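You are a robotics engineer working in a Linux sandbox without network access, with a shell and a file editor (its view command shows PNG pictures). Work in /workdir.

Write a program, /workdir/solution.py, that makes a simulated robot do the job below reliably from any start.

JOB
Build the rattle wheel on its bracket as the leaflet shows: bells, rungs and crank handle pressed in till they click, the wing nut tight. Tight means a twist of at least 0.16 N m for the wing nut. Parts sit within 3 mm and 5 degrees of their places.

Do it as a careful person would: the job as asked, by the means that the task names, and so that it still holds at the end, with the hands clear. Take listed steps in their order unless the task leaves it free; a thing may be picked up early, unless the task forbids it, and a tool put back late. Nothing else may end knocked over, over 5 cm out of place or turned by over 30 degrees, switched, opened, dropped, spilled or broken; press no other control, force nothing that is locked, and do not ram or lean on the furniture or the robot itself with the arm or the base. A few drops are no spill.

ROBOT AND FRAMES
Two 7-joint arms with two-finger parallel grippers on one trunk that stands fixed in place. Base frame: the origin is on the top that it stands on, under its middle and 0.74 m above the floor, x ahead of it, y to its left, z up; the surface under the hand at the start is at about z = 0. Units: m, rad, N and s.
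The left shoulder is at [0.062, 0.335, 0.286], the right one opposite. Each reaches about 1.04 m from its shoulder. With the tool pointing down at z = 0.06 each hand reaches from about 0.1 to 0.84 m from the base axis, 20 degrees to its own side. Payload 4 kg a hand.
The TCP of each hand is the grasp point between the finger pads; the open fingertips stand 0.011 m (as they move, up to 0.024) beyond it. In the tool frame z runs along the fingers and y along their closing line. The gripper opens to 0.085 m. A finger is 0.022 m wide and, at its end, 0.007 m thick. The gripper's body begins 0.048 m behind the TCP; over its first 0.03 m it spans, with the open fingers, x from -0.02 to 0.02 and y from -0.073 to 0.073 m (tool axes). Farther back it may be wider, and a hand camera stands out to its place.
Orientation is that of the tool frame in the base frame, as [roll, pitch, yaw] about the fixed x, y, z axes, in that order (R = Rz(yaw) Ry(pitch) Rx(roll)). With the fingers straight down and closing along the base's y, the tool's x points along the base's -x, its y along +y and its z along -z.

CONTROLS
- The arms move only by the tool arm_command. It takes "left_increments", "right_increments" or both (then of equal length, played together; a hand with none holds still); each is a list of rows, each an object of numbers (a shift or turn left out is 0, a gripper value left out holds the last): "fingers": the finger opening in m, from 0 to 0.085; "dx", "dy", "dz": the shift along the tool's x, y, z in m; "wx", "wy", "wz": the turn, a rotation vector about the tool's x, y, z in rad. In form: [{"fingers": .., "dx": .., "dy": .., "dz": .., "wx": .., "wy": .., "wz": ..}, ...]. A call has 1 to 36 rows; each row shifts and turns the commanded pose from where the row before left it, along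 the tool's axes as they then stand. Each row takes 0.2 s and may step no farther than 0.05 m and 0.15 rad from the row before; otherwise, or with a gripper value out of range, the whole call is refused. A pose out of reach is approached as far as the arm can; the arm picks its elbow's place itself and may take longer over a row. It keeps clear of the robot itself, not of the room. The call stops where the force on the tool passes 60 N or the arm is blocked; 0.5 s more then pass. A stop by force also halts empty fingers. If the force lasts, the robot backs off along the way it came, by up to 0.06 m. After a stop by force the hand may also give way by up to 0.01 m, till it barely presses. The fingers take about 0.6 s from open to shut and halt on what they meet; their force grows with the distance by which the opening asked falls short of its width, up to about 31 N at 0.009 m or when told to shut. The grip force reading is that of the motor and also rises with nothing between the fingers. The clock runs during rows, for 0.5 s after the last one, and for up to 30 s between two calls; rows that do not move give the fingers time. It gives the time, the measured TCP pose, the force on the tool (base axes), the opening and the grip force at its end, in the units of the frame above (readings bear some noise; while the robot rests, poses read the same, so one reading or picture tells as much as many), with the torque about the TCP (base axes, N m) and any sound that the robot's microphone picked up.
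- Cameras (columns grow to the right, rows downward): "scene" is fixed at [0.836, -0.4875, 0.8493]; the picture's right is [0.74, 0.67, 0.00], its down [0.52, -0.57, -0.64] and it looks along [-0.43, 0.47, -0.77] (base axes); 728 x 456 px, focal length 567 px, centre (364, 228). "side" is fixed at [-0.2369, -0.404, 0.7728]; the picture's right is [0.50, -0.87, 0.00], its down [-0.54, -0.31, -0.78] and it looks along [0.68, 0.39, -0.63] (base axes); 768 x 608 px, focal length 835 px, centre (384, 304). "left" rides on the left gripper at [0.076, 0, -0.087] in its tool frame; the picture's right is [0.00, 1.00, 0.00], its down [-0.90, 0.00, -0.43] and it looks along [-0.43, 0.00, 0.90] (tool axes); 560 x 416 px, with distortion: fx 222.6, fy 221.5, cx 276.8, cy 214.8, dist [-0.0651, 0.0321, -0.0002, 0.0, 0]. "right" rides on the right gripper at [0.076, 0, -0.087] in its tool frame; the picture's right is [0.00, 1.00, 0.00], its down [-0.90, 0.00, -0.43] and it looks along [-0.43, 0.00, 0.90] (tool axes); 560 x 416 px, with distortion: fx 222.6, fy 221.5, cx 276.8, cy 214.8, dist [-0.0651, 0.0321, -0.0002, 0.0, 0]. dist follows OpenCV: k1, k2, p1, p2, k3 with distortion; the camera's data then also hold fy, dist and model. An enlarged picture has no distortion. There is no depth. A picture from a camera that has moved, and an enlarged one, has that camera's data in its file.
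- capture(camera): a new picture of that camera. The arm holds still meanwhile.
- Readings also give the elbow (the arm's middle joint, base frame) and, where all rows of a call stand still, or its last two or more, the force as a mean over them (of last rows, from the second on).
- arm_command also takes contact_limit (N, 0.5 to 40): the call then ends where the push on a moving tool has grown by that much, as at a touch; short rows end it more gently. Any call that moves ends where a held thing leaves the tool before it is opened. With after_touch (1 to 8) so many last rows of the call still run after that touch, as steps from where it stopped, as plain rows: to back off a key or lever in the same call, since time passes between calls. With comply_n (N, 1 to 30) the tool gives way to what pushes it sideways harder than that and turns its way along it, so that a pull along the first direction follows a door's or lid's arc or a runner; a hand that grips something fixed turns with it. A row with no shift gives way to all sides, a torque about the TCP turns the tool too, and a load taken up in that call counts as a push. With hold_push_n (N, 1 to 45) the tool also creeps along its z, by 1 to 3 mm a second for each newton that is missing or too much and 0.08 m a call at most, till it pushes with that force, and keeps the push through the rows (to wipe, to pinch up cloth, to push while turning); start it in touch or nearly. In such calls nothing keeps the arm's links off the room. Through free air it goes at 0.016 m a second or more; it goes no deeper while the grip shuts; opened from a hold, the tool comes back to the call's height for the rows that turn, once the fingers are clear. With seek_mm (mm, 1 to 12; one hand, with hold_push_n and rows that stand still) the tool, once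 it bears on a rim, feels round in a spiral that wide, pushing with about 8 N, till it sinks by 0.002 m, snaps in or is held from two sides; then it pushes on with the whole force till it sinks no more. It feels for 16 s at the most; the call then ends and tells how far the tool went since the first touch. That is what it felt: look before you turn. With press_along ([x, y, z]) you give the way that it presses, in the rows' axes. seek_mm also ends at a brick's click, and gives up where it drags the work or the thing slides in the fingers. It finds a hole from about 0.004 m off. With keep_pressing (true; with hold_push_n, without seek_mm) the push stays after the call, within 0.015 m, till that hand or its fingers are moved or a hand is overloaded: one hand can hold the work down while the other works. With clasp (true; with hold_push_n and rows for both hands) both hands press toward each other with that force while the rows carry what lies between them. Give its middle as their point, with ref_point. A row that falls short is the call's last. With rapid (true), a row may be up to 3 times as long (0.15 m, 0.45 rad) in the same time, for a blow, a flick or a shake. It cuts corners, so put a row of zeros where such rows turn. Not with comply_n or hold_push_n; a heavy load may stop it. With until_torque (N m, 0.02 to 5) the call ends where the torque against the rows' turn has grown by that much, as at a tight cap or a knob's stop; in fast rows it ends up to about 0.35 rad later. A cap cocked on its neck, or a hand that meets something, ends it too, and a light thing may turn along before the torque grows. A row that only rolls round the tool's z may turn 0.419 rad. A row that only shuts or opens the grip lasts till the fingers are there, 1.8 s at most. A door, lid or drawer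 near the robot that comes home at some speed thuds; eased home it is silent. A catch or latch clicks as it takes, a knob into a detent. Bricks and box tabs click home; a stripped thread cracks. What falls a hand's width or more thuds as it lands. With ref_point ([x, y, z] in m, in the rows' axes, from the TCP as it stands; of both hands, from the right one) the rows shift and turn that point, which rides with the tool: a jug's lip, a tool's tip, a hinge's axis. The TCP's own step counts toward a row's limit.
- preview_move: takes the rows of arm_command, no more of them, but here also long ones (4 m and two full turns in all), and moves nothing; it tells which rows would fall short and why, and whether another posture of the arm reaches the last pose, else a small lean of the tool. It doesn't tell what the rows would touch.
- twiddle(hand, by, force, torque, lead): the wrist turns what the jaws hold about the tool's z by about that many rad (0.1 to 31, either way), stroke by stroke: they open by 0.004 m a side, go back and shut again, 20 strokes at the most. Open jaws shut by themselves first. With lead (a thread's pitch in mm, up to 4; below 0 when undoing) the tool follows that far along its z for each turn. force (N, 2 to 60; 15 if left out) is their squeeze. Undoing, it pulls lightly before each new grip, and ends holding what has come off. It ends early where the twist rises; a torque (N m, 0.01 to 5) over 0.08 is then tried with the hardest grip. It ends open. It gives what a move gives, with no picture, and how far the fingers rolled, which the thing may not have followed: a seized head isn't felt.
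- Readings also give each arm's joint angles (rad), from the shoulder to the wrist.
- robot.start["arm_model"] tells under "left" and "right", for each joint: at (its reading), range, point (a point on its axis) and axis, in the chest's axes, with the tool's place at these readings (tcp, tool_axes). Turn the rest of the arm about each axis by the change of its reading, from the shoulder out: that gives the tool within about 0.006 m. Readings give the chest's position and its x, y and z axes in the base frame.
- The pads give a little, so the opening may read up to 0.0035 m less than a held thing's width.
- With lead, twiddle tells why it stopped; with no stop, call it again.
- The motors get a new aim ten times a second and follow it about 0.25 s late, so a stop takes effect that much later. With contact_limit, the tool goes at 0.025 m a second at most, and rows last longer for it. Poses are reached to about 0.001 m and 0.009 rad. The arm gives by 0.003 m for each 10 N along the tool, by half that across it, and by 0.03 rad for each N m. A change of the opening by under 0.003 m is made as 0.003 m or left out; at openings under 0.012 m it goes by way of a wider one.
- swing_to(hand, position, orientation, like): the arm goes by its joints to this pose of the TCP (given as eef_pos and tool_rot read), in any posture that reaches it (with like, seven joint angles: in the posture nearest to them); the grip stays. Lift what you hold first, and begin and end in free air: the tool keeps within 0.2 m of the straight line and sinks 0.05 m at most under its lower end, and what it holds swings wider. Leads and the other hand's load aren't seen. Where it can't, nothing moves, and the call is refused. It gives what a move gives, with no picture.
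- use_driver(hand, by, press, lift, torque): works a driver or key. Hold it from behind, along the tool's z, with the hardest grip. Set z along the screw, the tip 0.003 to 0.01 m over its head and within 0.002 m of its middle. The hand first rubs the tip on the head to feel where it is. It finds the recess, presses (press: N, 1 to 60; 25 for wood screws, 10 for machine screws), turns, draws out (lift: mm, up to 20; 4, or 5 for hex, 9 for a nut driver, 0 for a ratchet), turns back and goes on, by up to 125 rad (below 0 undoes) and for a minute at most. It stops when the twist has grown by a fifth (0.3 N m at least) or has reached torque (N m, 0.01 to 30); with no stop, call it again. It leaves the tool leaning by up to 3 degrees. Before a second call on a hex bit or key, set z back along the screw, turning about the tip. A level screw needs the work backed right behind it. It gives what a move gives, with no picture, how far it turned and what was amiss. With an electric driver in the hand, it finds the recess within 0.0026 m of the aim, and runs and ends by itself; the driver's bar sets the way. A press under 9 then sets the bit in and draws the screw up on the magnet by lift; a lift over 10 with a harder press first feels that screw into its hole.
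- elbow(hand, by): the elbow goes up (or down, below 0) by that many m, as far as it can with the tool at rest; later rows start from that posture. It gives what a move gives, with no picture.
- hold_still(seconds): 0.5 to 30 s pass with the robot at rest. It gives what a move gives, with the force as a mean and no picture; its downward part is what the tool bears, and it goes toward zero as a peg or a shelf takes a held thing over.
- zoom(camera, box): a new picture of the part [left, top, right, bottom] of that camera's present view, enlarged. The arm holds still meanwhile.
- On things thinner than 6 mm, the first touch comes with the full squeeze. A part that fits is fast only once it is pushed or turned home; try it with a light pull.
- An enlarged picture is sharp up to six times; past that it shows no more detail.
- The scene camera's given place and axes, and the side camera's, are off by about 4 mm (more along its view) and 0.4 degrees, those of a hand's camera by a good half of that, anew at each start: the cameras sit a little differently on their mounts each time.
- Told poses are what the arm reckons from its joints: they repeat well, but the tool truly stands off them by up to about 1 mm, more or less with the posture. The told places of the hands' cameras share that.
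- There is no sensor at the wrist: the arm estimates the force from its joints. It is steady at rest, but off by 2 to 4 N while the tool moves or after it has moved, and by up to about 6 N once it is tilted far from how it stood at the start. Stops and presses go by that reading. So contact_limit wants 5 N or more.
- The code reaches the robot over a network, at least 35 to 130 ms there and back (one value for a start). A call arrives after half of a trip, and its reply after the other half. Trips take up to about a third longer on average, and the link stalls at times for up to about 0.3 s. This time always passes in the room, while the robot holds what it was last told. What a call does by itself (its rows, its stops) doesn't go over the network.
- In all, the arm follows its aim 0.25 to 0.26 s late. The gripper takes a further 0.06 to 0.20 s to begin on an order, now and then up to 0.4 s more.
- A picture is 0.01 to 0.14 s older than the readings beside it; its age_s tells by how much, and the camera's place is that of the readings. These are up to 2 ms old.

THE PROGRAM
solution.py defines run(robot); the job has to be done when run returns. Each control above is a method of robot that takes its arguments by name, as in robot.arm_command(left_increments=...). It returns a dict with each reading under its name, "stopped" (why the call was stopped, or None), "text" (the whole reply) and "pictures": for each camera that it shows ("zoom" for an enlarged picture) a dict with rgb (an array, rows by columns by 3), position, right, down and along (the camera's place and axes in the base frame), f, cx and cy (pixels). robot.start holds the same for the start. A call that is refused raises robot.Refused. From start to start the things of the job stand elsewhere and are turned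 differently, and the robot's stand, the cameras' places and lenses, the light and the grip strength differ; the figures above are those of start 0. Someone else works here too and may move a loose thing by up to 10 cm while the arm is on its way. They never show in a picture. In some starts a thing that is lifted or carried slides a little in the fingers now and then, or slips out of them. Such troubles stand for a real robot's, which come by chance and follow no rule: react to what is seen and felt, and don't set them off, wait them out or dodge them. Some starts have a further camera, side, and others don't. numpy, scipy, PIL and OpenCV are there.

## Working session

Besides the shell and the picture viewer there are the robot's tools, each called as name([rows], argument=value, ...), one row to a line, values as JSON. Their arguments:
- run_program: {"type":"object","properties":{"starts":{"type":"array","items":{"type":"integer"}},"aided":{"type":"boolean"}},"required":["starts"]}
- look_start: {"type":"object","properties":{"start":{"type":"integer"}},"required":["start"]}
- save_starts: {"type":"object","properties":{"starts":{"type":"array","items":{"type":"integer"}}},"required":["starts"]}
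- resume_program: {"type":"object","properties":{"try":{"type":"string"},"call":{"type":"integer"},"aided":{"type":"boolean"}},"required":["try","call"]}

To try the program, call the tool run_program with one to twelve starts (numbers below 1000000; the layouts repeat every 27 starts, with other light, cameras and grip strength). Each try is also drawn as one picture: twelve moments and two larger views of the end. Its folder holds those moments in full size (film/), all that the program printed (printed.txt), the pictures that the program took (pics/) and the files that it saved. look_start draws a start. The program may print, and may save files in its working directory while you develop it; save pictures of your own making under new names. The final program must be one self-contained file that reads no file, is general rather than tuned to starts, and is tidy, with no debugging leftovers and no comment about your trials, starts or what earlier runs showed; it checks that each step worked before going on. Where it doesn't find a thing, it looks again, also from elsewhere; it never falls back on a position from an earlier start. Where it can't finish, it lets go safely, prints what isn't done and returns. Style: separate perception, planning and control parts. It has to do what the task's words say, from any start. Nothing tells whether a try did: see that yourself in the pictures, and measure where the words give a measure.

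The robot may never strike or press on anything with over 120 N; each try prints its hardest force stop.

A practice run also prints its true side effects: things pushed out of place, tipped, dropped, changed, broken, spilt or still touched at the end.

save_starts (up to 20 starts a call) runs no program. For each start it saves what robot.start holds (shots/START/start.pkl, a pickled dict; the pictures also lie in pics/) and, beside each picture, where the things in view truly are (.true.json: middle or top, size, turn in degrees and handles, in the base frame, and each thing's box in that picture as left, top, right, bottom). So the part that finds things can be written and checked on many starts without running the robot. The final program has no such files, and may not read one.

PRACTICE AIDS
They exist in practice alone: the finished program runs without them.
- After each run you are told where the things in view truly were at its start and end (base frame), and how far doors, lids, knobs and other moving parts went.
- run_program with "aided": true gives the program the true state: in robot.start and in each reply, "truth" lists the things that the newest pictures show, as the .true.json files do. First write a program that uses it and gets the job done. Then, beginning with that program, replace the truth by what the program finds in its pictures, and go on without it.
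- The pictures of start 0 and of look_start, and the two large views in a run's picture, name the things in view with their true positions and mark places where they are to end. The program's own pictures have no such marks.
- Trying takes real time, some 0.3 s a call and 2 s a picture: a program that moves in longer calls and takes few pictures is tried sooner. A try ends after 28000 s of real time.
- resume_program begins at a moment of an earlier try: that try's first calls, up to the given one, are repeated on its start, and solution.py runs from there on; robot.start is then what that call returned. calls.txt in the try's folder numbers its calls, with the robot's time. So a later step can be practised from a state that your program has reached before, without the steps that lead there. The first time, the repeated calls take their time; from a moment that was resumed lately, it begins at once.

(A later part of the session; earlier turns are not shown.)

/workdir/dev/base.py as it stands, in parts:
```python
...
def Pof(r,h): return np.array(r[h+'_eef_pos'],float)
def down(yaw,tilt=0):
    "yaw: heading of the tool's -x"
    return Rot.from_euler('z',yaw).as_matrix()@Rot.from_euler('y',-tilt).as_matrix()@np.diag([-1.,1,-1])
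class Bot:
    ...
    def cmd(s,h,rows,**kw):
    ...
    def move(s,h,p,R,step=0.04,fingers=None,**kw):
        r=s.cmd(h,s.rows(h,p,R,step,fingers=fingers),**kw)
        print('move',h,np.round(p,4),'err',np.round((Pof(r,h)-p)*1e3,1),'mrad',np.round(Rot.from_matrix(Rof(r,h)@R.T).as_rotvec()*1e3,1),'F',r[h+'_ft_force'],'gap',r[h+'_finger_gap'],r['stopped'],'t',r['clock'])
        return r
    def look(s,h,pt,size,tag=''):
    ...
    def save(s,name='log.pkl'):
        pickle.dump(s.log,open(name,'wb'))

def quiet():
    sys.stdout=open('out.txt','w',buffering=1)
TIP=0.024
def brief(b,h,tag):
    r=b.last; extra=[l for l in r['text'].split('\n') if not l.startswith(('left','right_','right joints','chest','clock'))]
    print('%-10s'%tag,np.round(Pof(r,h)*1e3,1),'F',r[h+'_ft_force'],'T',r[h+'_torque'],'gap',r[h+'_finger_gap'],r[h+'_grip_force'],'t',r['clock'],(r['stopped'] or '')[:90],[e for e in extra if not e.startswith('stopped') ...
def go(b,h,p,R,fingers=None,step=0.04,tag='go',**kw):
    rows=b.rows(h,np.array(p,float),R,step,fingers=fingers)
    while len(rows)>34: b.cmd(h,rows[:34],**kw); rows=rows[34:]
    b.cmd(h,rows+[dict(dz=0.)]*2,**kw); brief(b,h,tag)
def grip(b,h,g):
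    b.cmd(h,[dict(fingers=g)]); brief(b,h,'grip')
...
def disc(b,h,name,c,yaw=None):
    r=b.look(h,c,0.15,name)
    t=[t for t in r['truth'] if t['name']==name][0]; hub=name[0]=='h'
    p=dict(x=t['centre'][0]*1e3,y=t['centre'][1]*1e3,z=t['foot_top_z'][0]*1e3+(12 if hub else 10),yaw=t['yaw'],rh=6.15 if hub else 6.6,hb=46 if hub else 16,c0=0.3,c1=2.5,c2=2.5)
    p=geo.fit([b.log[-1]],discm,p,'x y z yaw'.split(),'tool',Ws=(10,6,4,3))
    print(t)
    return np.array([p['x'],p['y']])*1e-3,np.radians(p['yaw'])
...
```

```bash
cd /workdir; d=$(ls -d runs/* | tail -1); cat $d/out.txt | cut -c1-250
```

```text
move left [0.3  0.4  0.45] err [ 0.8 -0.1 -0.6] mrad [0.4 2.  0.4] F [0.6, 0.5, 0.9] gap 0.0852 None t 5.9
plain mean [ 0.34 -0.22 -0.77  0.64  1.59 -2.22] sd [0.25 0.17 0.17 2.47 1.91 2.34] max [0.7 0.5 1.  4.8 5.7 5.2]
2.4 mean [ 0.27 -0.1  -0.65  2.05  1.88 -0.61] sd [0.25 0.25 0.29 1.45 2.07 2.87] max [0.7 0.5 1.1 4.  5.6 5.4]
3x2.4 mean [ 0.55 -0.07 -0.58  0.99  1.42 -1.03] sd [0.23 0.27 0.25 1.52 1.28 3.16] max [0.9 0.4 1.  3.8 2.4 5.3]
4 mean [ 0.52  0.18 -0.42  0.88 -0.03 -2.45] sd [0.17 0.18 0.26 1.26 1.22 2.19] max [0.8 0.4 0.8 2.2 1.5 6.1]
8 mean [ 0.29  0.02 -0.1   0.43  0.25  0.07] sd [0.27 0.11 0.26 1.87 1.82 2.18] max [0.7 0.2 0.4 2.9 3.6 4.5]
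cl2.4 mean [ 0.19  0.51 -0.23  0.19  0.2  -0.27] sd [0.25 0.2  0.24 1.49 1.37 2.58] max [0.7 0.8 0.7 2.8 3.  4.3]
cl5 mean [ 0.25  0.29 -0.41  1.99 -0.03  0.78] sd [0.24 0.16 0.15 1.03 1.38 2.31] max [0.6 0.5 0.6 3.1 2.7 3.5]
swing mean [ 0.09  0.23  0.09 -0.18 -0.73  0.1 ] sd [0.3  0.33 0.35 3.03 1.74 2.27] max [0.7 0.6 0.6 5.  3.8 3.3]
after mean [ 0.09  0.16  0.1   0.23 -0.3  -0.53] sd [0.11 0.3  0.13 2.94 1.77 2.24] max [0.3 0.7 0.3 5.  3.8 3.3]
short mean [-0.16 -0.21 -0.34 -0.14  0.13 -0.53] sd [0.19 0.34 0.2  2.81 1.69 2.24] max [0.5 0.6 0.7 5.  3.8 3.3]
then mean [-0.02  0.01  0.05  0.1   0.06 -0.53] sd [0.11 0.25 0.13 2.93 1.65 2.24] max [0.2 0.6 0.3 5.  3.8 3.3]
1.5 ['clock: 187.9', "right joints allow a turn about the tool's z of: [4.887, -2.967]", 'chest position: [-0.0, 0.0001, 0.2859]', 'chest axes: [[1.0, 0.0, 0.0], [0.0, 1.0, 0.0], [0.0, 0.0, 1.0]]']
0 [-1.3   0.37  0.23] [ 1.8 -1.9  1. ]
1 [-0.97 -0.03  0.15] [ 0.9 -2.   1. ]
0 [-0.78 -0.13  0.05] [ 1.7 -1.9  1.5]
1 [-0.83 -0.26  0.1 ] [ 0.5 -1.3  1.4]
0 [-0.6  -0.18  0.2 ] [ 1.7 -1.3  1.3]
1 [-1.01 -0.31  0.32] [ 1.1 -2.8  1.8]
0 [-0.65 -0.12  0.15] [ 1.1 -2.1  1. ]
1 [-0.61 -0.18 -0.1 ] [ 1.2 -0.6  0.9]
```

```bash
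cd /workdir; cat >> dev/base.py <<'E'
def anchor(b,h,P,R):
    P=np.array(P,float)
    b.last=b.r.swing_to(hand=h,position=P.tolist(),orientation=Rot.from_matrix(R).as_euler('xyz').tolist(),like=b.last[h+'_joint angles']); b.c[h]=(P,R)
def pick(b,h,xy,tipz,yaw,op,lift=0.19):
    R=down(yaw)
    go(b,h,[*xy,lift],R,op); anchor(b,h,[*xy,lift],R); go(b,h,[*xy,tipz+TIP+0.012],R); go(b,h,[*xy,tipz+TIP],R,step=0.004); grip(b,h,0.0)
    b.look(h,[*xy,tipz],0.07,'picked')
    go(b,h,[*xy,tipz+TIP+0.02],R,step=0.005); go(b,h,[*xy,lift],R)
E
cat > dev/x8.py <<'E'
def run(robot):
    quiet()
    b=Bot(robot); h='right'
    b.move('left',np.array([0.3,0.4,0.45]),down(-0.5))
    ax=np.array([0.3998,0.0144]); Y=-1.5; R=down(Y)
    def trial(off,z0,z1,after=None):
        p=ax+np.array(off)*1e-3
        anchor(b,h,[*p,z0+0.01],R); go(b,h,[*p,z0],R,step=0.004)
        go(b,h,[*p,z1],R,step=0.003,contact_limit=8,tag='try%s'%(off,))
        if after and b.last['stopped']:
            b.cmd(h,[dict(dz=0.)]*3,**after); brief(b,h,'after')
            b.cmd(h,[dict(dz=0.)]*2); brief(b,h,'rest')
        q=Pof(b.last,h); b.c[h]=(q,R); go(b,h,[q[0],q[1],z0+0.01],R,step=0.01)
    pick(b,h,[0.5106,-0.1675],0.027,Y,0.035)
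    go(b,h,[*ax,0.19],R)
    for off in ((0,0),(0.5,0),(1,0),(1.5,0),(-0.5,0),(-1,0),(-1.5,0),(0,.5),(0,1),(0,1.5),(0,-.5),(0,-1),(0,-1.5)): trial(off,0.165,0.14)
    trial((0,0),0.165,0.14); go(b,h,[*ax,0.14],R,step=0.003,contact_limit=8); go(b,h,[*ax,0.087],R,step=0.003,contact_limit=8)
    grip(b,h,0.035); go(b,h,[*ax,0.19],R)
    xy=[0.2878,-0.12525]
    for i in range(3):
        go(b,h,[*xy,0.19-0.04*i],R,0.085); xy,hy=disc(b,h,'hub disc',[*xy,0.02])
    pick(b,h,xy,0.043,Y,0.045,0.22)
    go(b,h,[*ax,0.22],R)
    for off in ((0,0),(0.6,0),(-.6,0),(0,.6),(0,-.6)): trial(off,0.201,0.175)
    for off in ((1,0),(0,-1),(0,2.),(-3,0)): trial(off,0.201,0.175,dict(hold_push_n=8,seek_mm=3))
    for off in ((1,0),(0,-1)): trial(off,0.201,0.175,dict(hold_push_n=14))
    b.save()
E
cat dev/base.py dev/x8.py > solution.py
```

```text
(no output)
```

run_program(starts=[0], aided=true)

```text
start 0: the program ran to its end; ended at 254 s after 139 calls; force stops 0; side effects: rr back is still touched; picture: runs/010_start0/film.png
truly, at the start (base frame, m): axle spacer middle [0.511, -0.167, 0.027], turned -86.0 degrees; hub disc middle [0.288, -0.125, 0.029], turned 114.0 degrees; cover disc middle [0.199, 0.105, 0.013], turned -44.0 degrees; nylon washer middle [0.561, -0.164, 0.029], turned -86.0 degrees; spool rung middle [0.504, -0.068, 0.037], turned -86.0 degrees; spool rung middle [0.501, -0.018, 0.037], turned -86.0 degrees; spool rung middle [0.554, -0.064, 0.037], turned -86.0 degrees; spool rung middle [0.551, -0.014, 0.037], turned -86.0 degrees; spool rung middle [0.604, -0.061, 0.037], turned -86.0 degrees; spool rung middle [0.601, -0.011, 0.037], turned -86.0 degrees; brass bell middle [0.508, -0.117, 0.034], turned -86.0 degrees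; brass bell middle [0.558, -0.114, 0.034], turned -86.0 degrees; crank handle middle [0.608, -0.111, 0.035], turned -86.0 degrees; wing nut middle [0.611, -0.161, 0.03], turned 84.0 degrees; rattle wheel leaflet middle [0.433, 0.333, 0.133], turned 0.0 degrees; parts holder middle [0.556, -0.089, 0.016], turned 4.0 degrees
truly, at the end (base frame, m): axle spacer middle [0.4, 0.015, 0.023], turned -82.0 degrees; hub disc middle [0.4, 0.013, 0.168], turned 129.0 degrees; cover disc middle [0.199, 0.105, 0.013], turned -44.0 degrees; nylon washer middle [0.561, -0.164, 0.029], turned -86.0 degrees; spool rung middle [0.504, -0.068, 0.037], turned -86.0 degrees; spool rung middle [0.501, -0.018, 0.037], turned -86.0 degrees; spool rung middle [0.554, -0.064, 0.037], turned -86.0 degrees; spool rung middle [0.551, -0.014, 0.037], turned -86.0 degrees; spool rung middle [0.604, -0.061, 0.037], turned -86.0 degrees; spool rung middle [0.601, -0.011, 0.037], turned -86.0 degrees; brass bell middle [0.508, -0.117, 0.034], turned -86.0 degrees; brass bell middle [0.558, -0.114, 0.034], turned -86.0 degrees; crank handle middle [0.608, -0.111, 0.035], turned -86.0 degrees; wing nut middle [0.611, -0.161, 0.03], turned 84.0 degrees; parts holder middle [0.556, -0.089, 0.016], turned 4.0 degrees; rattle wheel leaflet middle [0.433, 0.333, 0.133], turned 0.0 degrees
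```

```bash
cd /workdir; d=$(ls -d runs/* | tail -1); grep '^try\|^after\|^rest\|^grip\|left the' $d/out.txt | sed 's/T \[[^]]*\]//; s/stopped in row.*hand).*asked; the/STOP/' | cut -c1-330
```

```text
grip       [ 510.6 -167.5   50.7] F [0.4, 0.4, -0.7]  gap 0.0188 30.8 t 14.8  
try(0, 0)  [399.6  14.4 139.7] F [0.8, 0.8, -0.1]  gap 0.0188 31.2 t 26.1  
try(0.5, 0) [400.5  14.9 149. ] F [0.6, -0.4, 0.6]  gap 0.0188 30.5 t 32.9 STOP  
try(1, 0)  [400.8  14.7 149.3] F [0.3, 0.6, 0.8]  gap 0.0188 30.4 t 39.3 STOP  
try(1.5, 0) [400.9  14.5 157.8] F [0.6, 0.6, -0.3]  gap 0.0188 30.5 t 45.1 STOP  
try(-0.5, 0) [399.4  14.8 139.8] F [0.7, -0.4, -0.2]  gap 0.0188 30.7 t 51.8  
try(-1, 0) [399.1  14.7 149.2] F [1.3, -0.6, 0.4]  gap 0.0188 30.8 t 58.4 STOP  
try(-1.5, 0) [399.1  14.3 149.1] F [1.8, 0.1, 0.6]  gap 0.0188 30.8 t 64.9 STOP  
try(0, 0.5) [399.8  15.3 149. ] F [1.5, -1.4, -1.0]  gap 0.0188 31.0 t 71.5 STOP  
try(0, 1)  [400.   15.2 148.5] F [1.1, 0.1, -0.6]  gap 0.0188 30.3 t 77.9 STOP  
try(0, 1.5) [400.1  15.3 148.9] F [1.0, -0.4, 0.6]  gap 0.0188 30.8 t 84.4 STOP  
try(0, -0.5) [400.1  14.2 139.8] F [0.7, -0.2, -0.1]  gap 0.0188 30.9 t 91.3  
try(0, -1) [399.9  13.9 148.9] F [0.3, 2.2, 0.0]  gap 0.0188 31.1 t 97.9 STOP  
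try(0, -1.5) [399.8  13.9 148.8] F [0.7, 1.4, 0.0]  gap 0.0188 30.8 t 104.4 STOP  
try(0, 0)  [400.1  14.2 140. ] F [0.1, 0.6, -0.3]  gap 0.0188 30.9 t 111.3  
grip       [399.7  14.6  87.9] F [0.1, -0.2, -0.1]  gap 0.0352 0.1 t 122.1  
grip       [ 287.6 -125.    67.1] F [0.5, 0.6, -0.2]  gap 0.026 31.1 t 136.3  
try(0, 0)  [399.7  14.7 174.7] F [1.8, 0.3, -2.5]  gap 0.026 30.5 t 147.7  
try(0.6, 0) [400.2  14.5 174.7] F [1.3, -0.1, -1.2]  gap 0.026 30.6 t 154.7  
try(-0.6, 0) [399.1  14.7 187.8] F [0.2, -0.9, -0.7]  gap 0.026 31.0 t 161.1 STOP  
try(0, 0.6) [399.6  14.8 174.9] F [1.1, -0.2, -1.4]  gap 0.026 30.7 t 168.1  
try(0, -0.6) [400.   14.2 187.9] F [0.0, -0.7, -1.1]  gap 0.026 30.5 t 174.6 STOP  
try(1, 0)  [400.5  14.2 187.6] F [0.9, -0.4, -0.5]  gap 0.026 31.1 t 180.8 STOP  
after      [399.9  14.  107.6] F [1.5, -0.3, -1.2]  gap 0.026 30.7 t 191.8  ['the right tool went since the first touch: [-0.001, 0.0, -0.08]']
rest       [399.9  14.1 107.6] F [1.5, -0.3, -1.2]  gap 0.026 30.0 t 192.8  
try(0, -1) [399.8  13.5 175.3] F [0.5, 0.3, -0.6]  gap 0.026 30.6 t 201.2  
try(0, 2.0) [400.2  16.2 196. ] F [0.4, 0.6, -1.1]  gap 0.0256 31.2 t 207.2 STOP  
after      [399.7  14.7 116.8] F [0.3, -1.5, -0.8]  gap 0.0256 30.7 t 216.4  ['the right tool went since the first touch: [-0.0003, -0.0021, -0.0704]']
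rest       [399.7  14.7 116.8] F [0.2, -1.5, -0.9]  gap 0.0256 30.9 t 217.4  
try(-3, 0) [396.8  13.9 196.4] F [0.2, -0.2, -0.4]  gap 0.0256 31.1 t 224.4 STOP  
after      [399.6  15.1 185.9] F [0.9, -0.2, 0.2]  gap 0.0248 30.8 t 235.5 stopped in row 3 (right hand): it sank and bears again, or is held from two sides; the com ['the right tool went since the first touch: [0.0029, 0.001, -0.0104]']
rest       [399.6  15.  185.9] F [1.0, -0.2, -0.4]  gap 0.0248 31.2 t 236.5  
try(1, 0)  [400.6  14.  194.9] F [0.3, 0.1, 0.5]  gap 0.0248 31.0 t 242.4 STOP  
after      [400.8  14.  194.9] F [-2.0, -2.1, 12.8]  gap 0.0248 30.5 t 243.6  
rest       [400.8  14.1 194.9] F [-1.9, -2.1, 12.9]  gap 0.0248 30.5 t 244.6  
try(0, -1) [399.6  13.2 194.8] F [0.2, -0.9, 0.6]  gap 0.0248 31.2 t 250.2 STOP  
after      [399.7  13.2 194.8] F [-2.0, -3.3, 12.9]  gap 0.0248 30.8 t 251.4  
rest       [399.8  13.2 194.8] F [-2.0, -3.2, 12.8]  gap 0.0248 30.5 t 252.4  
```

```bash
cd /workdir; ls; ls dev runs shots; cat dev/base.py
```

```text
dev
pics
runs
shots
solution.py
start0
tmp
dev:
__pycache__
base.py
chk1.py
chk2.py
g1.py
g2.py
g3.py
g4.py
geo.py
hubp.pkl
m.py
ml.py
montage.py
x1.py
x2.py
x3.py
x4.py
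x5.py
x6.py
x7.py
x8.py

runs:
001_start0
003_start0
004_start0
005_start0
006_start0
007_start0
008_start0
009_start0
010_start0

shots:
0
1
10
11
12
13
2
3
4
5
6
7
8
9
import numpy as np, pickle, time, os, sys
from scipy.spatial.transform import Rotation as Rot
def Rof(r,h): return Rot.from_euler('xyz',r[h+'_tool_rot']).as_matrix()
def Pof(r,h): return np.array(r[h+'_eef_pos'],float)
def down(yaw,tilt=0):
    "yaw: heading of the tool's -x"
    return Rot.from_euler('z',yaw).as_matrix()@Rot.from_euler('y',-tilt).as_matrix()@np.diag([-1.,1,-1])
class Bot:
    def __init__(s,robot):
        s.r=robot; s.last=robot.start; s.log=[]; s.c={h:(Pof(s.last,h),Rof(s.last,h)) for h in('left','right')}
    def rows(s,h,p,R,step=0.04,rstep=0.14,fingers=None):
        p0,R0=s.c[h]
        w=Rot.from_matrix(R0.T@R).as_rotvec(); d=np.asarray(p)-p0
        n=max(1,int(np.ceil(max(np.linalg.norm(d)/step,np.linalg.norm(w)/rstep))))
        rows=[];Rc=R0
        for i in range(n):
            t=Rc.T@d/n
            rows.append(dict(dx=t[0],dy=t[1],dz=t[2],wx=w[0]/n,wy=w[1]/n,wz=w[2]/n))
            Rc=Rc@Rot.from_rotvec(w/n).as_matrix()
        rows=[{k:float(v) for k,v in r.items()} for r in rows]
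        if fingers is not None: rows[0]['fingers']=fingers
        return rows
    def cmd(s,h,rows,**kw):
        t=time.time()
        s.last=s.r.arm_command(**{h+'_increments':rows},**kw); s.dt=time.time()-t
        p,R=s.c[h]
        for r in rows:
            p=p+R@[r.get('dx',0),r.get('dy',0),r.get('dz',0)]; R=R@Rot.from_rotvec([r.get('wx',0),r.get('wy',0),r.get('wz',0)]).as_matrix()
        if s.last['stopped'] or kw.get('hold_push_n'): p,R=Pof(s.last,h),Rof(s.last,h)
        s.c[h]=(p,R)
        return s.last
    def move(s,h,p,R,step=0.04,fingers=None,**kw):
        r=s.cmd(h,s.rows(h,p,R,step,fingers=fingers),**kw)
        print('move',h,np.round(p,4),'err',np.round((Pof(r,h)-p)*1e3,1),'mrad',np.round(Rot.from_matrix(Rof(r,h)@R.T).as_rotvec()*1e3,1),'F',r[h+'_ft_force'],'gap',r[h+'_finger_gap'],r['stopped'],'t',r['clock'])
        return r
    def look(s,h,pt,size,tag=''):
        p,R=Pof(s.last,h),Rof(s.last,h)
        c=R.T@(np.asarray(pt)-p)-np.array([0.076,0,-0.087])
        A=np.array([[0,1,0],[-0.902,0,-0.431],[-0.431,0,0.902]])
        q=A@c; x,y=q[:2]/q[2]; r2=x*x+y*y; k=1-0.0651*r2+0.0321*r2*r2
        u,v=276.8+222.6*x*k,214.8+221.5*y*k
        hh=max(222*size/q[2]/2,416/12); hw=hh*560/416
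        box=[int(max(0,u-hw)),int(max(0,v-hh)),int(min(560,u+hw)),int(min(416,v+hh))]
        t=time.time()
        r=s.r.zoom(camera=h,box=box)
        pic=r['pictures']['zoom']
        s.log.append(dict(tag=tag,hand=h,p=p,R=R,pic=pic,box=box,gap=s.last[h+'_finger_gap'],q=s.last[h+'_joint angles']))
        return r
    def save(s,name='log.pkl'):
        pickle.dump(s.log,open(name,'wb'))

def quiet():
    sys.stdout=open('out.txt','w',buffering=1)
TIP=0.024
def brief(b,h,tag):
    r=b.last; extra=[l for l in r['text'].split('\n') if not l.startswith(('left','right_','right joints','chest','clock'))]
    print('%-10s'%tag,np.round(Pof(r,h)*1e3,1),'F',r[h+'_ft_force'],'T',r[h+'_torque'],'gap',r[h+'_finger_gap'],r[h+'_grip_force'],'t',r['clock'],(r['stopped'] or '')[:90],[e for e in extra if not e.startswith('stopped')] or '')
def go(b,h,p,R,fingers=None,step=0.04,tag='go',**kw):
    rows=b.rows(h,np.array(p,float),R,step,fingers=fingers)
    while len(rows)>34: b.cmd(h,rows[:34],**kw); rows=rows[34:]
    b.cmd(h,rows+[dict(dz=0.)]*2,**kw); brief(b,h,tag)
def grip(b,h,g):
    b.cmd(h,[dict(fingers=g)]); brief(b,h,'grip')
def pick(b,h,xy,tipz,yaw,op,lift=0.19):
    R=down(yaw); p=b.c[h][0]
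    go(b,h,[*xy,lift],R,op); go(b,h,[*xy,tipz+TIP+0.012],R); go(b,h,[*xy,tipz+TIP],R,step=0.004); grip(b,h,0.0)
    b.look(h,[*xy,tipz],0.07,'picked')
    go(b,h,[*xy,tipz+TIP+0.02],R,step=0.005); go(b,h,[*xy,lift],R)

np.set_printoptions(suppress=True)
sys.path.insert(0,'/workdir/dev')
import geo
def discm(p,cam,l):
    c=np.array([p['x'],p['y'],p['z']]); E=[]
    for k in range(6):
        a=np.radians(p['yaw']+60*k); E.append(geo.ring(c+[44*np.cos(a),44*np.sin(a),0],p['rh'],n=24))
    E.append(geo.ring(c+[0,0,p['hb']],4.4,n=24))
    return E
def disc(b,h,name,c,yaw=None):
    r=b.look(h,c,0.15,name)
    t=[t for t in r['truth'] if t['name']==name][0]; hub=name[0]=='h'
    p=dict(x=t['centre'][0]*1e3,y=t['centre'][1]*1e3,z=t['foot_top_z'][0]*1e3+(12 if hub else 10),yaw=t['yaw'],rh=6.15 if hub else 6.6,hb=46 if hub else 16,c0=0.3,c1=2.5,c2=2.5)
    p=geo.fit([b.log[-1]],discm,p,'x y z yaw'.split(),'tool',Ws=(10,6,4,3))
    print(t)
    return np.array([p['x'],p['y']])*1e-3,np.radians(p['yaw'])
def push(b,h,n=12,lim=40):
    for i in range(n):
        b.cmd(h,[dict(dz=0.0015),dict(dz=0.)]); brief(b,h,'push')
        if b.last[h+'_ft_force'][2]>lim or b.last['stopped'] or 'click' in b.last['text']: break
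def wrap(y): return (y-0.3)%(2*np.pi)-2*np.pi+0.3
def anchor(b,h,P,R):
    P=np.array(P,float)
    b.last=b.r.swing_to(hand=h,position=P.tolist(),orientation=Rot.from_matrix(R).as_euler('xyz').tolist(),like=b.last[h+'_joint angles']); b.c[h]=(P,R)
def pick(b,h,xy,tipz,yaw,op,lift=0.19):
    R=down(yaw)
    go(b,h,[*xy,lift],R,op); anchor(b,h,[*xy,lift],R); go(b,h,[*xy,tipz+TIP+0.012],R); go(b,h,[*xy,tipz+TIP],R,step=0.004); grip(b,h,0.0)
    b.look(h,[*xy,tipz],0.07,'picked')
    go(b,h,[*xy,tipz+TIP+0.02],R,step=0.005); go(b,h,[*xy,lift],R)
```

```bash
cd /workdir; cat dev/geo.py; cat dev/x8.py; cat dev/montage.py dev/m.py dev/ml.py
```

```text
"quick dimension fitting tool (dev only)"
import pickle,numpy as np,cv2
from scipy.spatial.transform import Rotation as Rot
from scipy.ndimage import map_coordinates,gaussian_filter1d
from scipy.optimize import least_squares
np.set_printoptions(precision=3,suppress=True,linewidth=150)
M0=Rot.from_euler('xyz',[-25.5,0,90],degrees=True).as_matrix(); T0=np.array([0.0757,0,-0.0874])
def camof(l,mode,d):
    p=l['pic']
    if mode=='cam' or l['hand'] not in('left','right'): C=np.array(p['position']); A=np.array([p['right'],p['down'],p['along']]).T
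    else: C=l['p']+l['R']@T0; A=l['R']@M0
    u,_,vt=np.linalg.svd(A); A=u@vt
    return C+A@M0.T@d[:3], A@Rot.from_rotvec(d[3:6]).as_matrix()
def proj(l,cam,P,off=-0.5):
    q=(P-cam[0])@cam[1]; p=l['pic']
    return q[:,:2]/q[:,2:]*p['f']+[p['cx']+off,p['cy']+off]
def ring(c,r,a0=0,a1=2*np.pi,n=40):
    a=np.linspace(a0,a1,n,endpoint=False)+(a1-a0)/n/2
    return np.c_[c[0]+r*np.cos(a),c[1]+r*np.sin(a),np.full(n,c[2])],np.c_[-np.sin(a),np.cos(a),np.zeros(n)]
def arc(c,r,cam,near,half=1.2,n=30):
    b=np.arctan2(cam[1]-c[1],cam[0]-c[0])+(0 if near else np.pi)
    return ring(c,r,b-half,b+half,n)
def side(c,r,z0,z1,cam,n=15):
    d=np.hypot(cam[0]-c[0],cam[1]-c[1]); b=np.arctan2(cam[1]-c[1],cam[0]-c[0]); h=np.arccos(min(1,r/d))
    P=[np.c_[np.full(n,c[0]+r*np.cos(b+s*h)),np.full(n,c[1]+r*np.sin(b+s*h)),np.linspace(z0,z1,n)] for s in(-1,1)]
    return np.vstack(P),np.tile([0,0,1.],(2*n,1))
def line(a,b,n=20):
    a,b=np.array(a),np.array(b); t=np.linspace(0,1,n)[:,None]
    return a+(b-a)*t,np.tile((b-a)/np.linalg.norm(b-a),(n,1))
def edges(l,uv,nrm,W):
    if 'f32' not in l: l['f32']=cv2.GaussianBlur(l['pic']['rgb'].astype(np.float32),(0,0),0.7)
    d=np.arange(-W,W+.01,0.5); tan=nrm[:,::-1]*[1,-1]; S=0
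    for t in(-1.5,0,1.5):
        X=uv[:,None]+nrm[:,None]*d[None,:,None]+tan[:,None]*t
        S=S+cv2.remap(l['f32'],X[...,0].astype('f'),X[...,1].astype('f'),cv2.INTER_LINEAR,borderMode=cv2.BORDER_REPLICATE)/3
    G=np.linalg.norm(gaussian_filter1d(S,1.2,axis=1,order=1,mode='nearest'),axis=2)*2
    pk=np.zeros_like(G,bool); pk[:,1:-1]=(G[:,1:-1]>G[:,:-2])&(G[:,1:-1]>=G[:,2:])
    sc=np.where(pk,G*np.exp(-0.5*(d/(W*0.6))**2),0); k=np.clip(sc.argmax(1),1,len(d)-2); i=np.arange(len(k))
    a,b,c=G[i,k-1],G[i,k],G[i,k+1]
    off=d[k]+0.5*np.clip(0.5*(a-c)/np.minimum(a-2*b+c,-1e-6),-1,1)
    h,w=l['f32'].shape[:2]
    ok=(sc.max(1)>1.5)&(uv[:,0]>3)&(uv[:,0]<w-4)&(uv[:,1]>3)&(uv[:,1]<h-4)
    return uv+nrm*off[:,None],ok
def fit(L,model,p0,free,mode='cam',Ws=(14,10,6,4,3,2.5),pv=0,verbose=True):
    p=dict(p0)
    for k in 'c0 c1 c2 c3 c4 c5'.split(): p.setdefault(k,0.)
    p.setdefault('off',-0.5)
    free=list(free)
    if pv:
        for i in range(len(L)):
            for a in 'xyz': p.setdefault(f'v{i}{a}',0.); free.append(f'v{i}{a}')
    def cam(i,l,p):
        C,A=camof(l,mode,np.array([p[f'c{j}'] for j in range(6)])*1e-3)
        if pv: C=C+np.array([p[f'v{i}{a}'] for a in 'xyz'])*1e-3
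        return C,A
    def pts(i,l,p,c0=None):
        c=cam(i,l,p); E=model(p,(c0 or c)[0]*1e3,l); P=np.vstack([e[0] for e in E])*1e-3; T=np.vstack([e[1] for e in E])
        return proj(l,c,P,p['off']),P,T,c
    for W in Ws:
        obs=[]
        for i,l in enumerate(L):
            uv,P,T,c=pts(i,l,p); t=proj(l,c,P+T*1e-5,p['off'])-uv; t/=np.linalg.norm(t,axis=1)[:,None]; n=t[:,::-1]*[1,-1]
            e,ok=edges(l,uv,n,W); obs.append((e,n,ok,c))
        def res(x):
            q=dict(p); q.update(zip(free,x)); R=[]
            for i,(l,(e,n,ok,c)) in enumerate(zip(L,obs)):
                R.append((((pts(i,l,q,c)[0]-e)*n).sum(1))[ok])
            if pv: R.append(np.array([q[k]/pv for k in free if k[0]=='v' and k[1].isdigit()]))
            return np.concatenate(R)
        s=least_squares(res,[p[k] for k in free],loss='cauchy',f_scale=max(0.5,W/5),x_scale='jac',max_nfev=8)
        p.update(zip(free,s.x))
    if verbose: print(mode,'med res %.3f'%np.median(abs(s.fun)),' '.join('%s=%.2f'%(k,p[k]) for k in free))
    p['_uv']=[pts(i,l,p)[0] for i,l in enumerate(L)]
    return p
def show(L,p,idx,sc=1.5,cols=2,out='/workdir/tmp/a.png'):
    from montage import mont
    ims=[]
    for i in idx:
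        im=cv2.resize(L[i]['pic']['rgb'][:,:,::-1],None,fx=sc,fy=sc,interpolation=cv2.INTER_CUBIC)
        for u in p['_uv'][i]: cv2.circle(im,tuple(np.round(((u+.5)*sc-.5)*16).astype(int).tolist()),12,(0,255,0),-1,cv2.LINE_AA,4)
        ims.append(im)
    cv2.imwrite(out,mont(ims,cols))
def run(robot):
    quiet()
    b=Bot(robot); h='right'
    b.move('left',np.array([0.3,0.4,0.45]),down(-0.5))
    ax=np.array([0.3998,0.0144]); Y=-1.5; R=down(Y)
    def trial(off,z0,z1,after=None):
        p=ax+np.array(off)*1e-3
        anchor(b,h,[*p,z0+0.01],R); go(b,h,[*p,z0],R,step=0.004)
        go(b,h,[*p,z1],R,step=0.003,contact_limit=8,tag='try%s'%(off,))
        if after and b.last['stopped']:
            b.cmd(h,[dict(dz=0.)]*3,**after); brief(b,h,'after')
            b.cmd(h,[dict(dz=0.)]*2); brief(b,h,'rest')
        q=Pof(b.last,h); b.c[h]=(q,R); go(b,h,[q[0],q[1],z0+0.01],R,step=0.01)
    pick(b,h,[0.5106,-0.1675],0.027,Y,0.035)
    go(b,h,[*ax,0.19],R)
    for off in ((0,0),(0.5,0),(1,0),(1.5,0),(-0.5,0),(-1,0),(-1.5,0),(0,.5),(0,1),(0,1.5),(0,-.5),(0,-1),(0,-1.5)): trial(off,0.165,0.14)
    trial((0,0),0.165,0.14); go(b,h,[*ax,0.14],R,step=0.003,contact_limit=8); go(b,h,[*ax,0.087],R,step=0.003,contact_limit=8)
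    grip(b,h,0.035); go(b,h,[*ax,0.19],R)
    xy=[0.2878,-0.12525]
    for i in range(3):
        go(b,h,[*xy,0.19-0.04*i],R,0.085); xy,hy=disc(b,h,'hub disc',[*xy,0.02])
    pick(b,h,xy,0.043,Y,0.045,0.22)
    go(b,h,[*ax,0.22],R)
    for off in ((0,0),(0.6,0),(-.6,0),(0,.6),(0,-.6)): trial(off,0.201,0.175)
    for off in ((1,0),(0,-1),(0,2.),(-3,0)): trial(off,0.201,0.175,dict(hold_push_n=8,seek_mm=3))
    for off in ((1,0),(0,-1)): trial(off,0.201,0.175,dict(hold_push_n=14))
    b.save()
import pickle,sys,cv2,numpy as np
def mont(ims,cols,w=None):
    h=max(i.shape[0] for i in ims); ww=max(i.shape[1] for i in ims)
    rows=(len(ims)+cols-1)//cols
    M=np.zeros((rows*h,cols*ww,3),np.uint8)
    for k,i in enumerate(ims):
        M[k//cols*h:k//cols*h+i.shape[0],k%cols*ww:k%cols*ww+i.shape[1]]=i
    return M
if __name__=='__main__':
    cam=sys.argv[1]; ims=[]
    for s in sys.argv[3:]:
        d=pickle.load(open(f'shots/{s}/start.pkl','rb'))
        if cam in d['pictures']:
            im=d['pictures'][cam]['rgb'][:,:,::-1].copy(); cv2.putText(im,s,(5,25),0,1,(0,255,255),2); ims.append(im)
    cv2.imwrite(sys.argv[2],mont(ims,2 if cam in('scene','side') else 3))
import sys,cv2,glob,numpy as np
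sys.path.insert(0,'/workdir/dev')
from montage import mont
out=sys.argv[1]; cols=int(sys.argv[2]); sc=float(sys.argv[3])
ims=[]
for f in sys.argv[4:]:
    im=cv2.imread(f); im=cv2.resize(im,None,fx=sc,fy=sc,interpolation=cv2.INTER_AREA if sc<1 else cv2.INTER_CUBIC)
    cv2.putText(im,f.split('/')[-1][:-4],(3,14),0,0.45,(0,255,255),1); ims.append(im)
cv2.imwrite(out,mont(ims,cols))
import sys,cv2,pickle,numpy as np
sys.path.insert(0,'/workdir/dev')
from montage import mont
L=pickle.load(open(sys.argv[1],'rb')); cols=int(sys.argv[2]); sc=float(sys.argv[3]); ims=[]
for i,l in enumerate(L):
    if l['tag'] in sys.argv[4:] or str(i) in sys.argv[4:]:
        im=cv2.resize(l['pic']['rgb'][:,:,::-1],None,fx=sc,fy=sc,interpolation=cv2.INTER_AREA if sc<1 else cv2.INTER_CUBIC)
        cv2.putText(im,'%d %s'%(i,l['tag']),(3,14),0,0.45,(0,255,255),1); ims.append(im)
cv2.imwrite('/workdir/tmp/a.png',mont(ims,cols))
```

View /workdir/start0/pics/000_scene.png

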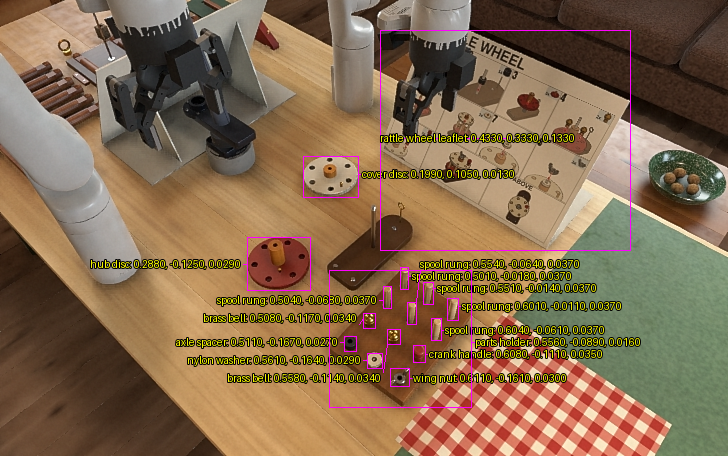

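```bash
cd /workdir; python3 dev/montage.py scene tmp/a.png 1 2 3 4 5 6; python3 dev/montage.py scene tmp/b.png 7 8 9 10 11 12; cat shots/0/pics/*scene*.true.json | head -c 3500; ls runs/001_start0/pics runs/007_start0
```

```text
{"time_s": 0.0, "things": [{"name": "axle spacer", "centre": [0.511, -0.167, 0.027], "size": [0.02, 0.019, 0.014], "yaw": -86.0, "tilt": 0, "foot_top_z": [0.02, 0.034], "box": [344, 336, 356, 351]}, {"name": "hub disc", "centre": [0.288, -0.125, 0.029], "size": [0.116, 0.116, 0.058], "yaw": 114.0, "tilt": 0, "foot_top_z": [0.0, 0.058], "box": [247, 237, 310, 290]}, {"name": "cover disc", "centre": [0.199, 0.105, 0.013], "size": [0.115, 0.116, 0.026], "yaw": -44.0, "tilt": 0, "foot_top_z": [0.0, 0.026], "box": [303, 156, 358, 197]}, {"name": "nylon washer", "centre": [0.561, -0.164, 0.029], "size": [0.024, 0.023, 0.006], "yaw": -86.0, "tilt": 0, "foot_top_z": [0.026, 0.032], "box": [367, 353, 382, 368]}, {"name": "spool rung", "centre": [0.504, -0.068, 0.037], "size": [0.012, 0.012, 0.064], "yaw": -86.0, "tilt": 0, "foot_top_z": [0.005, 0.069], "box": [383, 286, 391, 308]}, {"name": "spool rung", "centre": [0.501, -0.018, 0.037], "size": [0.012, 0.012, 0.064], "yaw": -86.0, "tilt": 0, "foot_top_z": [0.005, 0.069], "box": [400, 267, 408, 289]}, {"name": "spool rung", "centre": [0.554, -0.064, 0.037], "size": [0.012, 0.012, 0.064], "yaw": -86.0, "tilt": 0, "foot_top_z": [0.005, 0.069], "box": [407, 302, 416, 324]}, {"name": "spool rung", "centre": [0.551, -0.014, 0.037], "size": [0.012, 0.012, 0.064], "yaw": -86.0, "tilt": 0, "foot_top_z": [0.005, 0.069], "box": [423, 282, 433, 304]}, {"name": "spool rung", "centre": [0.604, -0.061, 0.037], "size": [0.012, 0.012, 0.064], "yaw": -86.0, "tilt": 0, "foot_top_z": [0.005, 0.069], "box": [431, 318, 441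, 340]}, {"name": "spool rung", "centre": [0.601, -0.011, 0.037], "size": [0.012, 0.012, 0.064], "yaw": -86.0, "tilt": 0, "foot_top_z": [0.005, 0.069], "box": [447, 298, 458, 320]}, {"name": "brass bell", "centre": [0.508, -0.117, 0.034], "size": [0.02, 0.02, 0.028], "yaw": -86.0, "tilt": 0, "foot_top_z": [0.02, 0.048], "box": [363, 313, 375, 328]}, {"name": "brass bell", "centre": [0.558, -0.114, 0.034], "size": [0.02, 0.02, 0.028], "yaw": -86.0, "tilt": 0, "foot_top_z": [0.02, 0.048], "box": [387, 329, 400, 344]}, {"name": "crank handle", "centre": [0.608, -0.111, 0.035], "size": [0.019, 0.019, 0.03], "yaw": -86.0, "tilt": 0, "foot_top_z": [0.02, 0.05], "box": [413, 345, 425, 362]}, {"name": "wing nut", "centre": [0.611, -0.161, 0.03], "size": [0.038, 0.017, 0.019], "yaw": 84.0, "tilt": 0, "foot_top_z": [0.02, 0.039], "box": [390, 368, 409, 386]}, {"name": "rattle wheel leaflet", "centre": [0.433, 0.333, 0.133], "size": [0.42, 0.193, 0.265], "yaw": 0.0, "tilt": 0, "foot_top_z": [0.0, 0.265], "box": [380, 30, 630, 250]}, {"name": "parts holder", "centre": [0.556, -0.089, 0.016], "size": [0.15, 0.2, 0.032], "yaw": 4.0, "tilt": 0, "foot_top_z": [0.0, 0.032], "box": [329, 270, 471, 407]}]}runs/001_start0/pics:
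000_left.json
000_left.png
000_right.json
000_right.png
000_scene.json
000_scene.png
000_side.json
000_side.png
001_zoom.json
001_zoom.png
002_zoom.json
002_zoom.png
003_zoom.json
003_zoom.png
004_zoom.json
004_zoom.png
005_zoom.json
005_zoom.png
006_zoom.json
006_zoom.png
007_zoom.json
007_zoom.png
008_zoom.json
008_zoom.png
009_zoom.json
009_zoom.png
010_zoom.json
010_zoom.png
011_zoom.json
011_zoom.png
012_zoom.json
012_zoom.png
013_zoom.json
013_zoom.png
014_zoom.json
014_zoom.png
015_zoom.json
015_zoom.png
016_zoom.json
016_zoom.png
017_zoom.json
017_zoom.png
018_zoom.json
018_zoom.png
019_zoom.json
019_zoom.png

runs/007_start0:
calls.txt
film
film.png
log.pkl
out.txt
pics
printed.txt
solution.py
```

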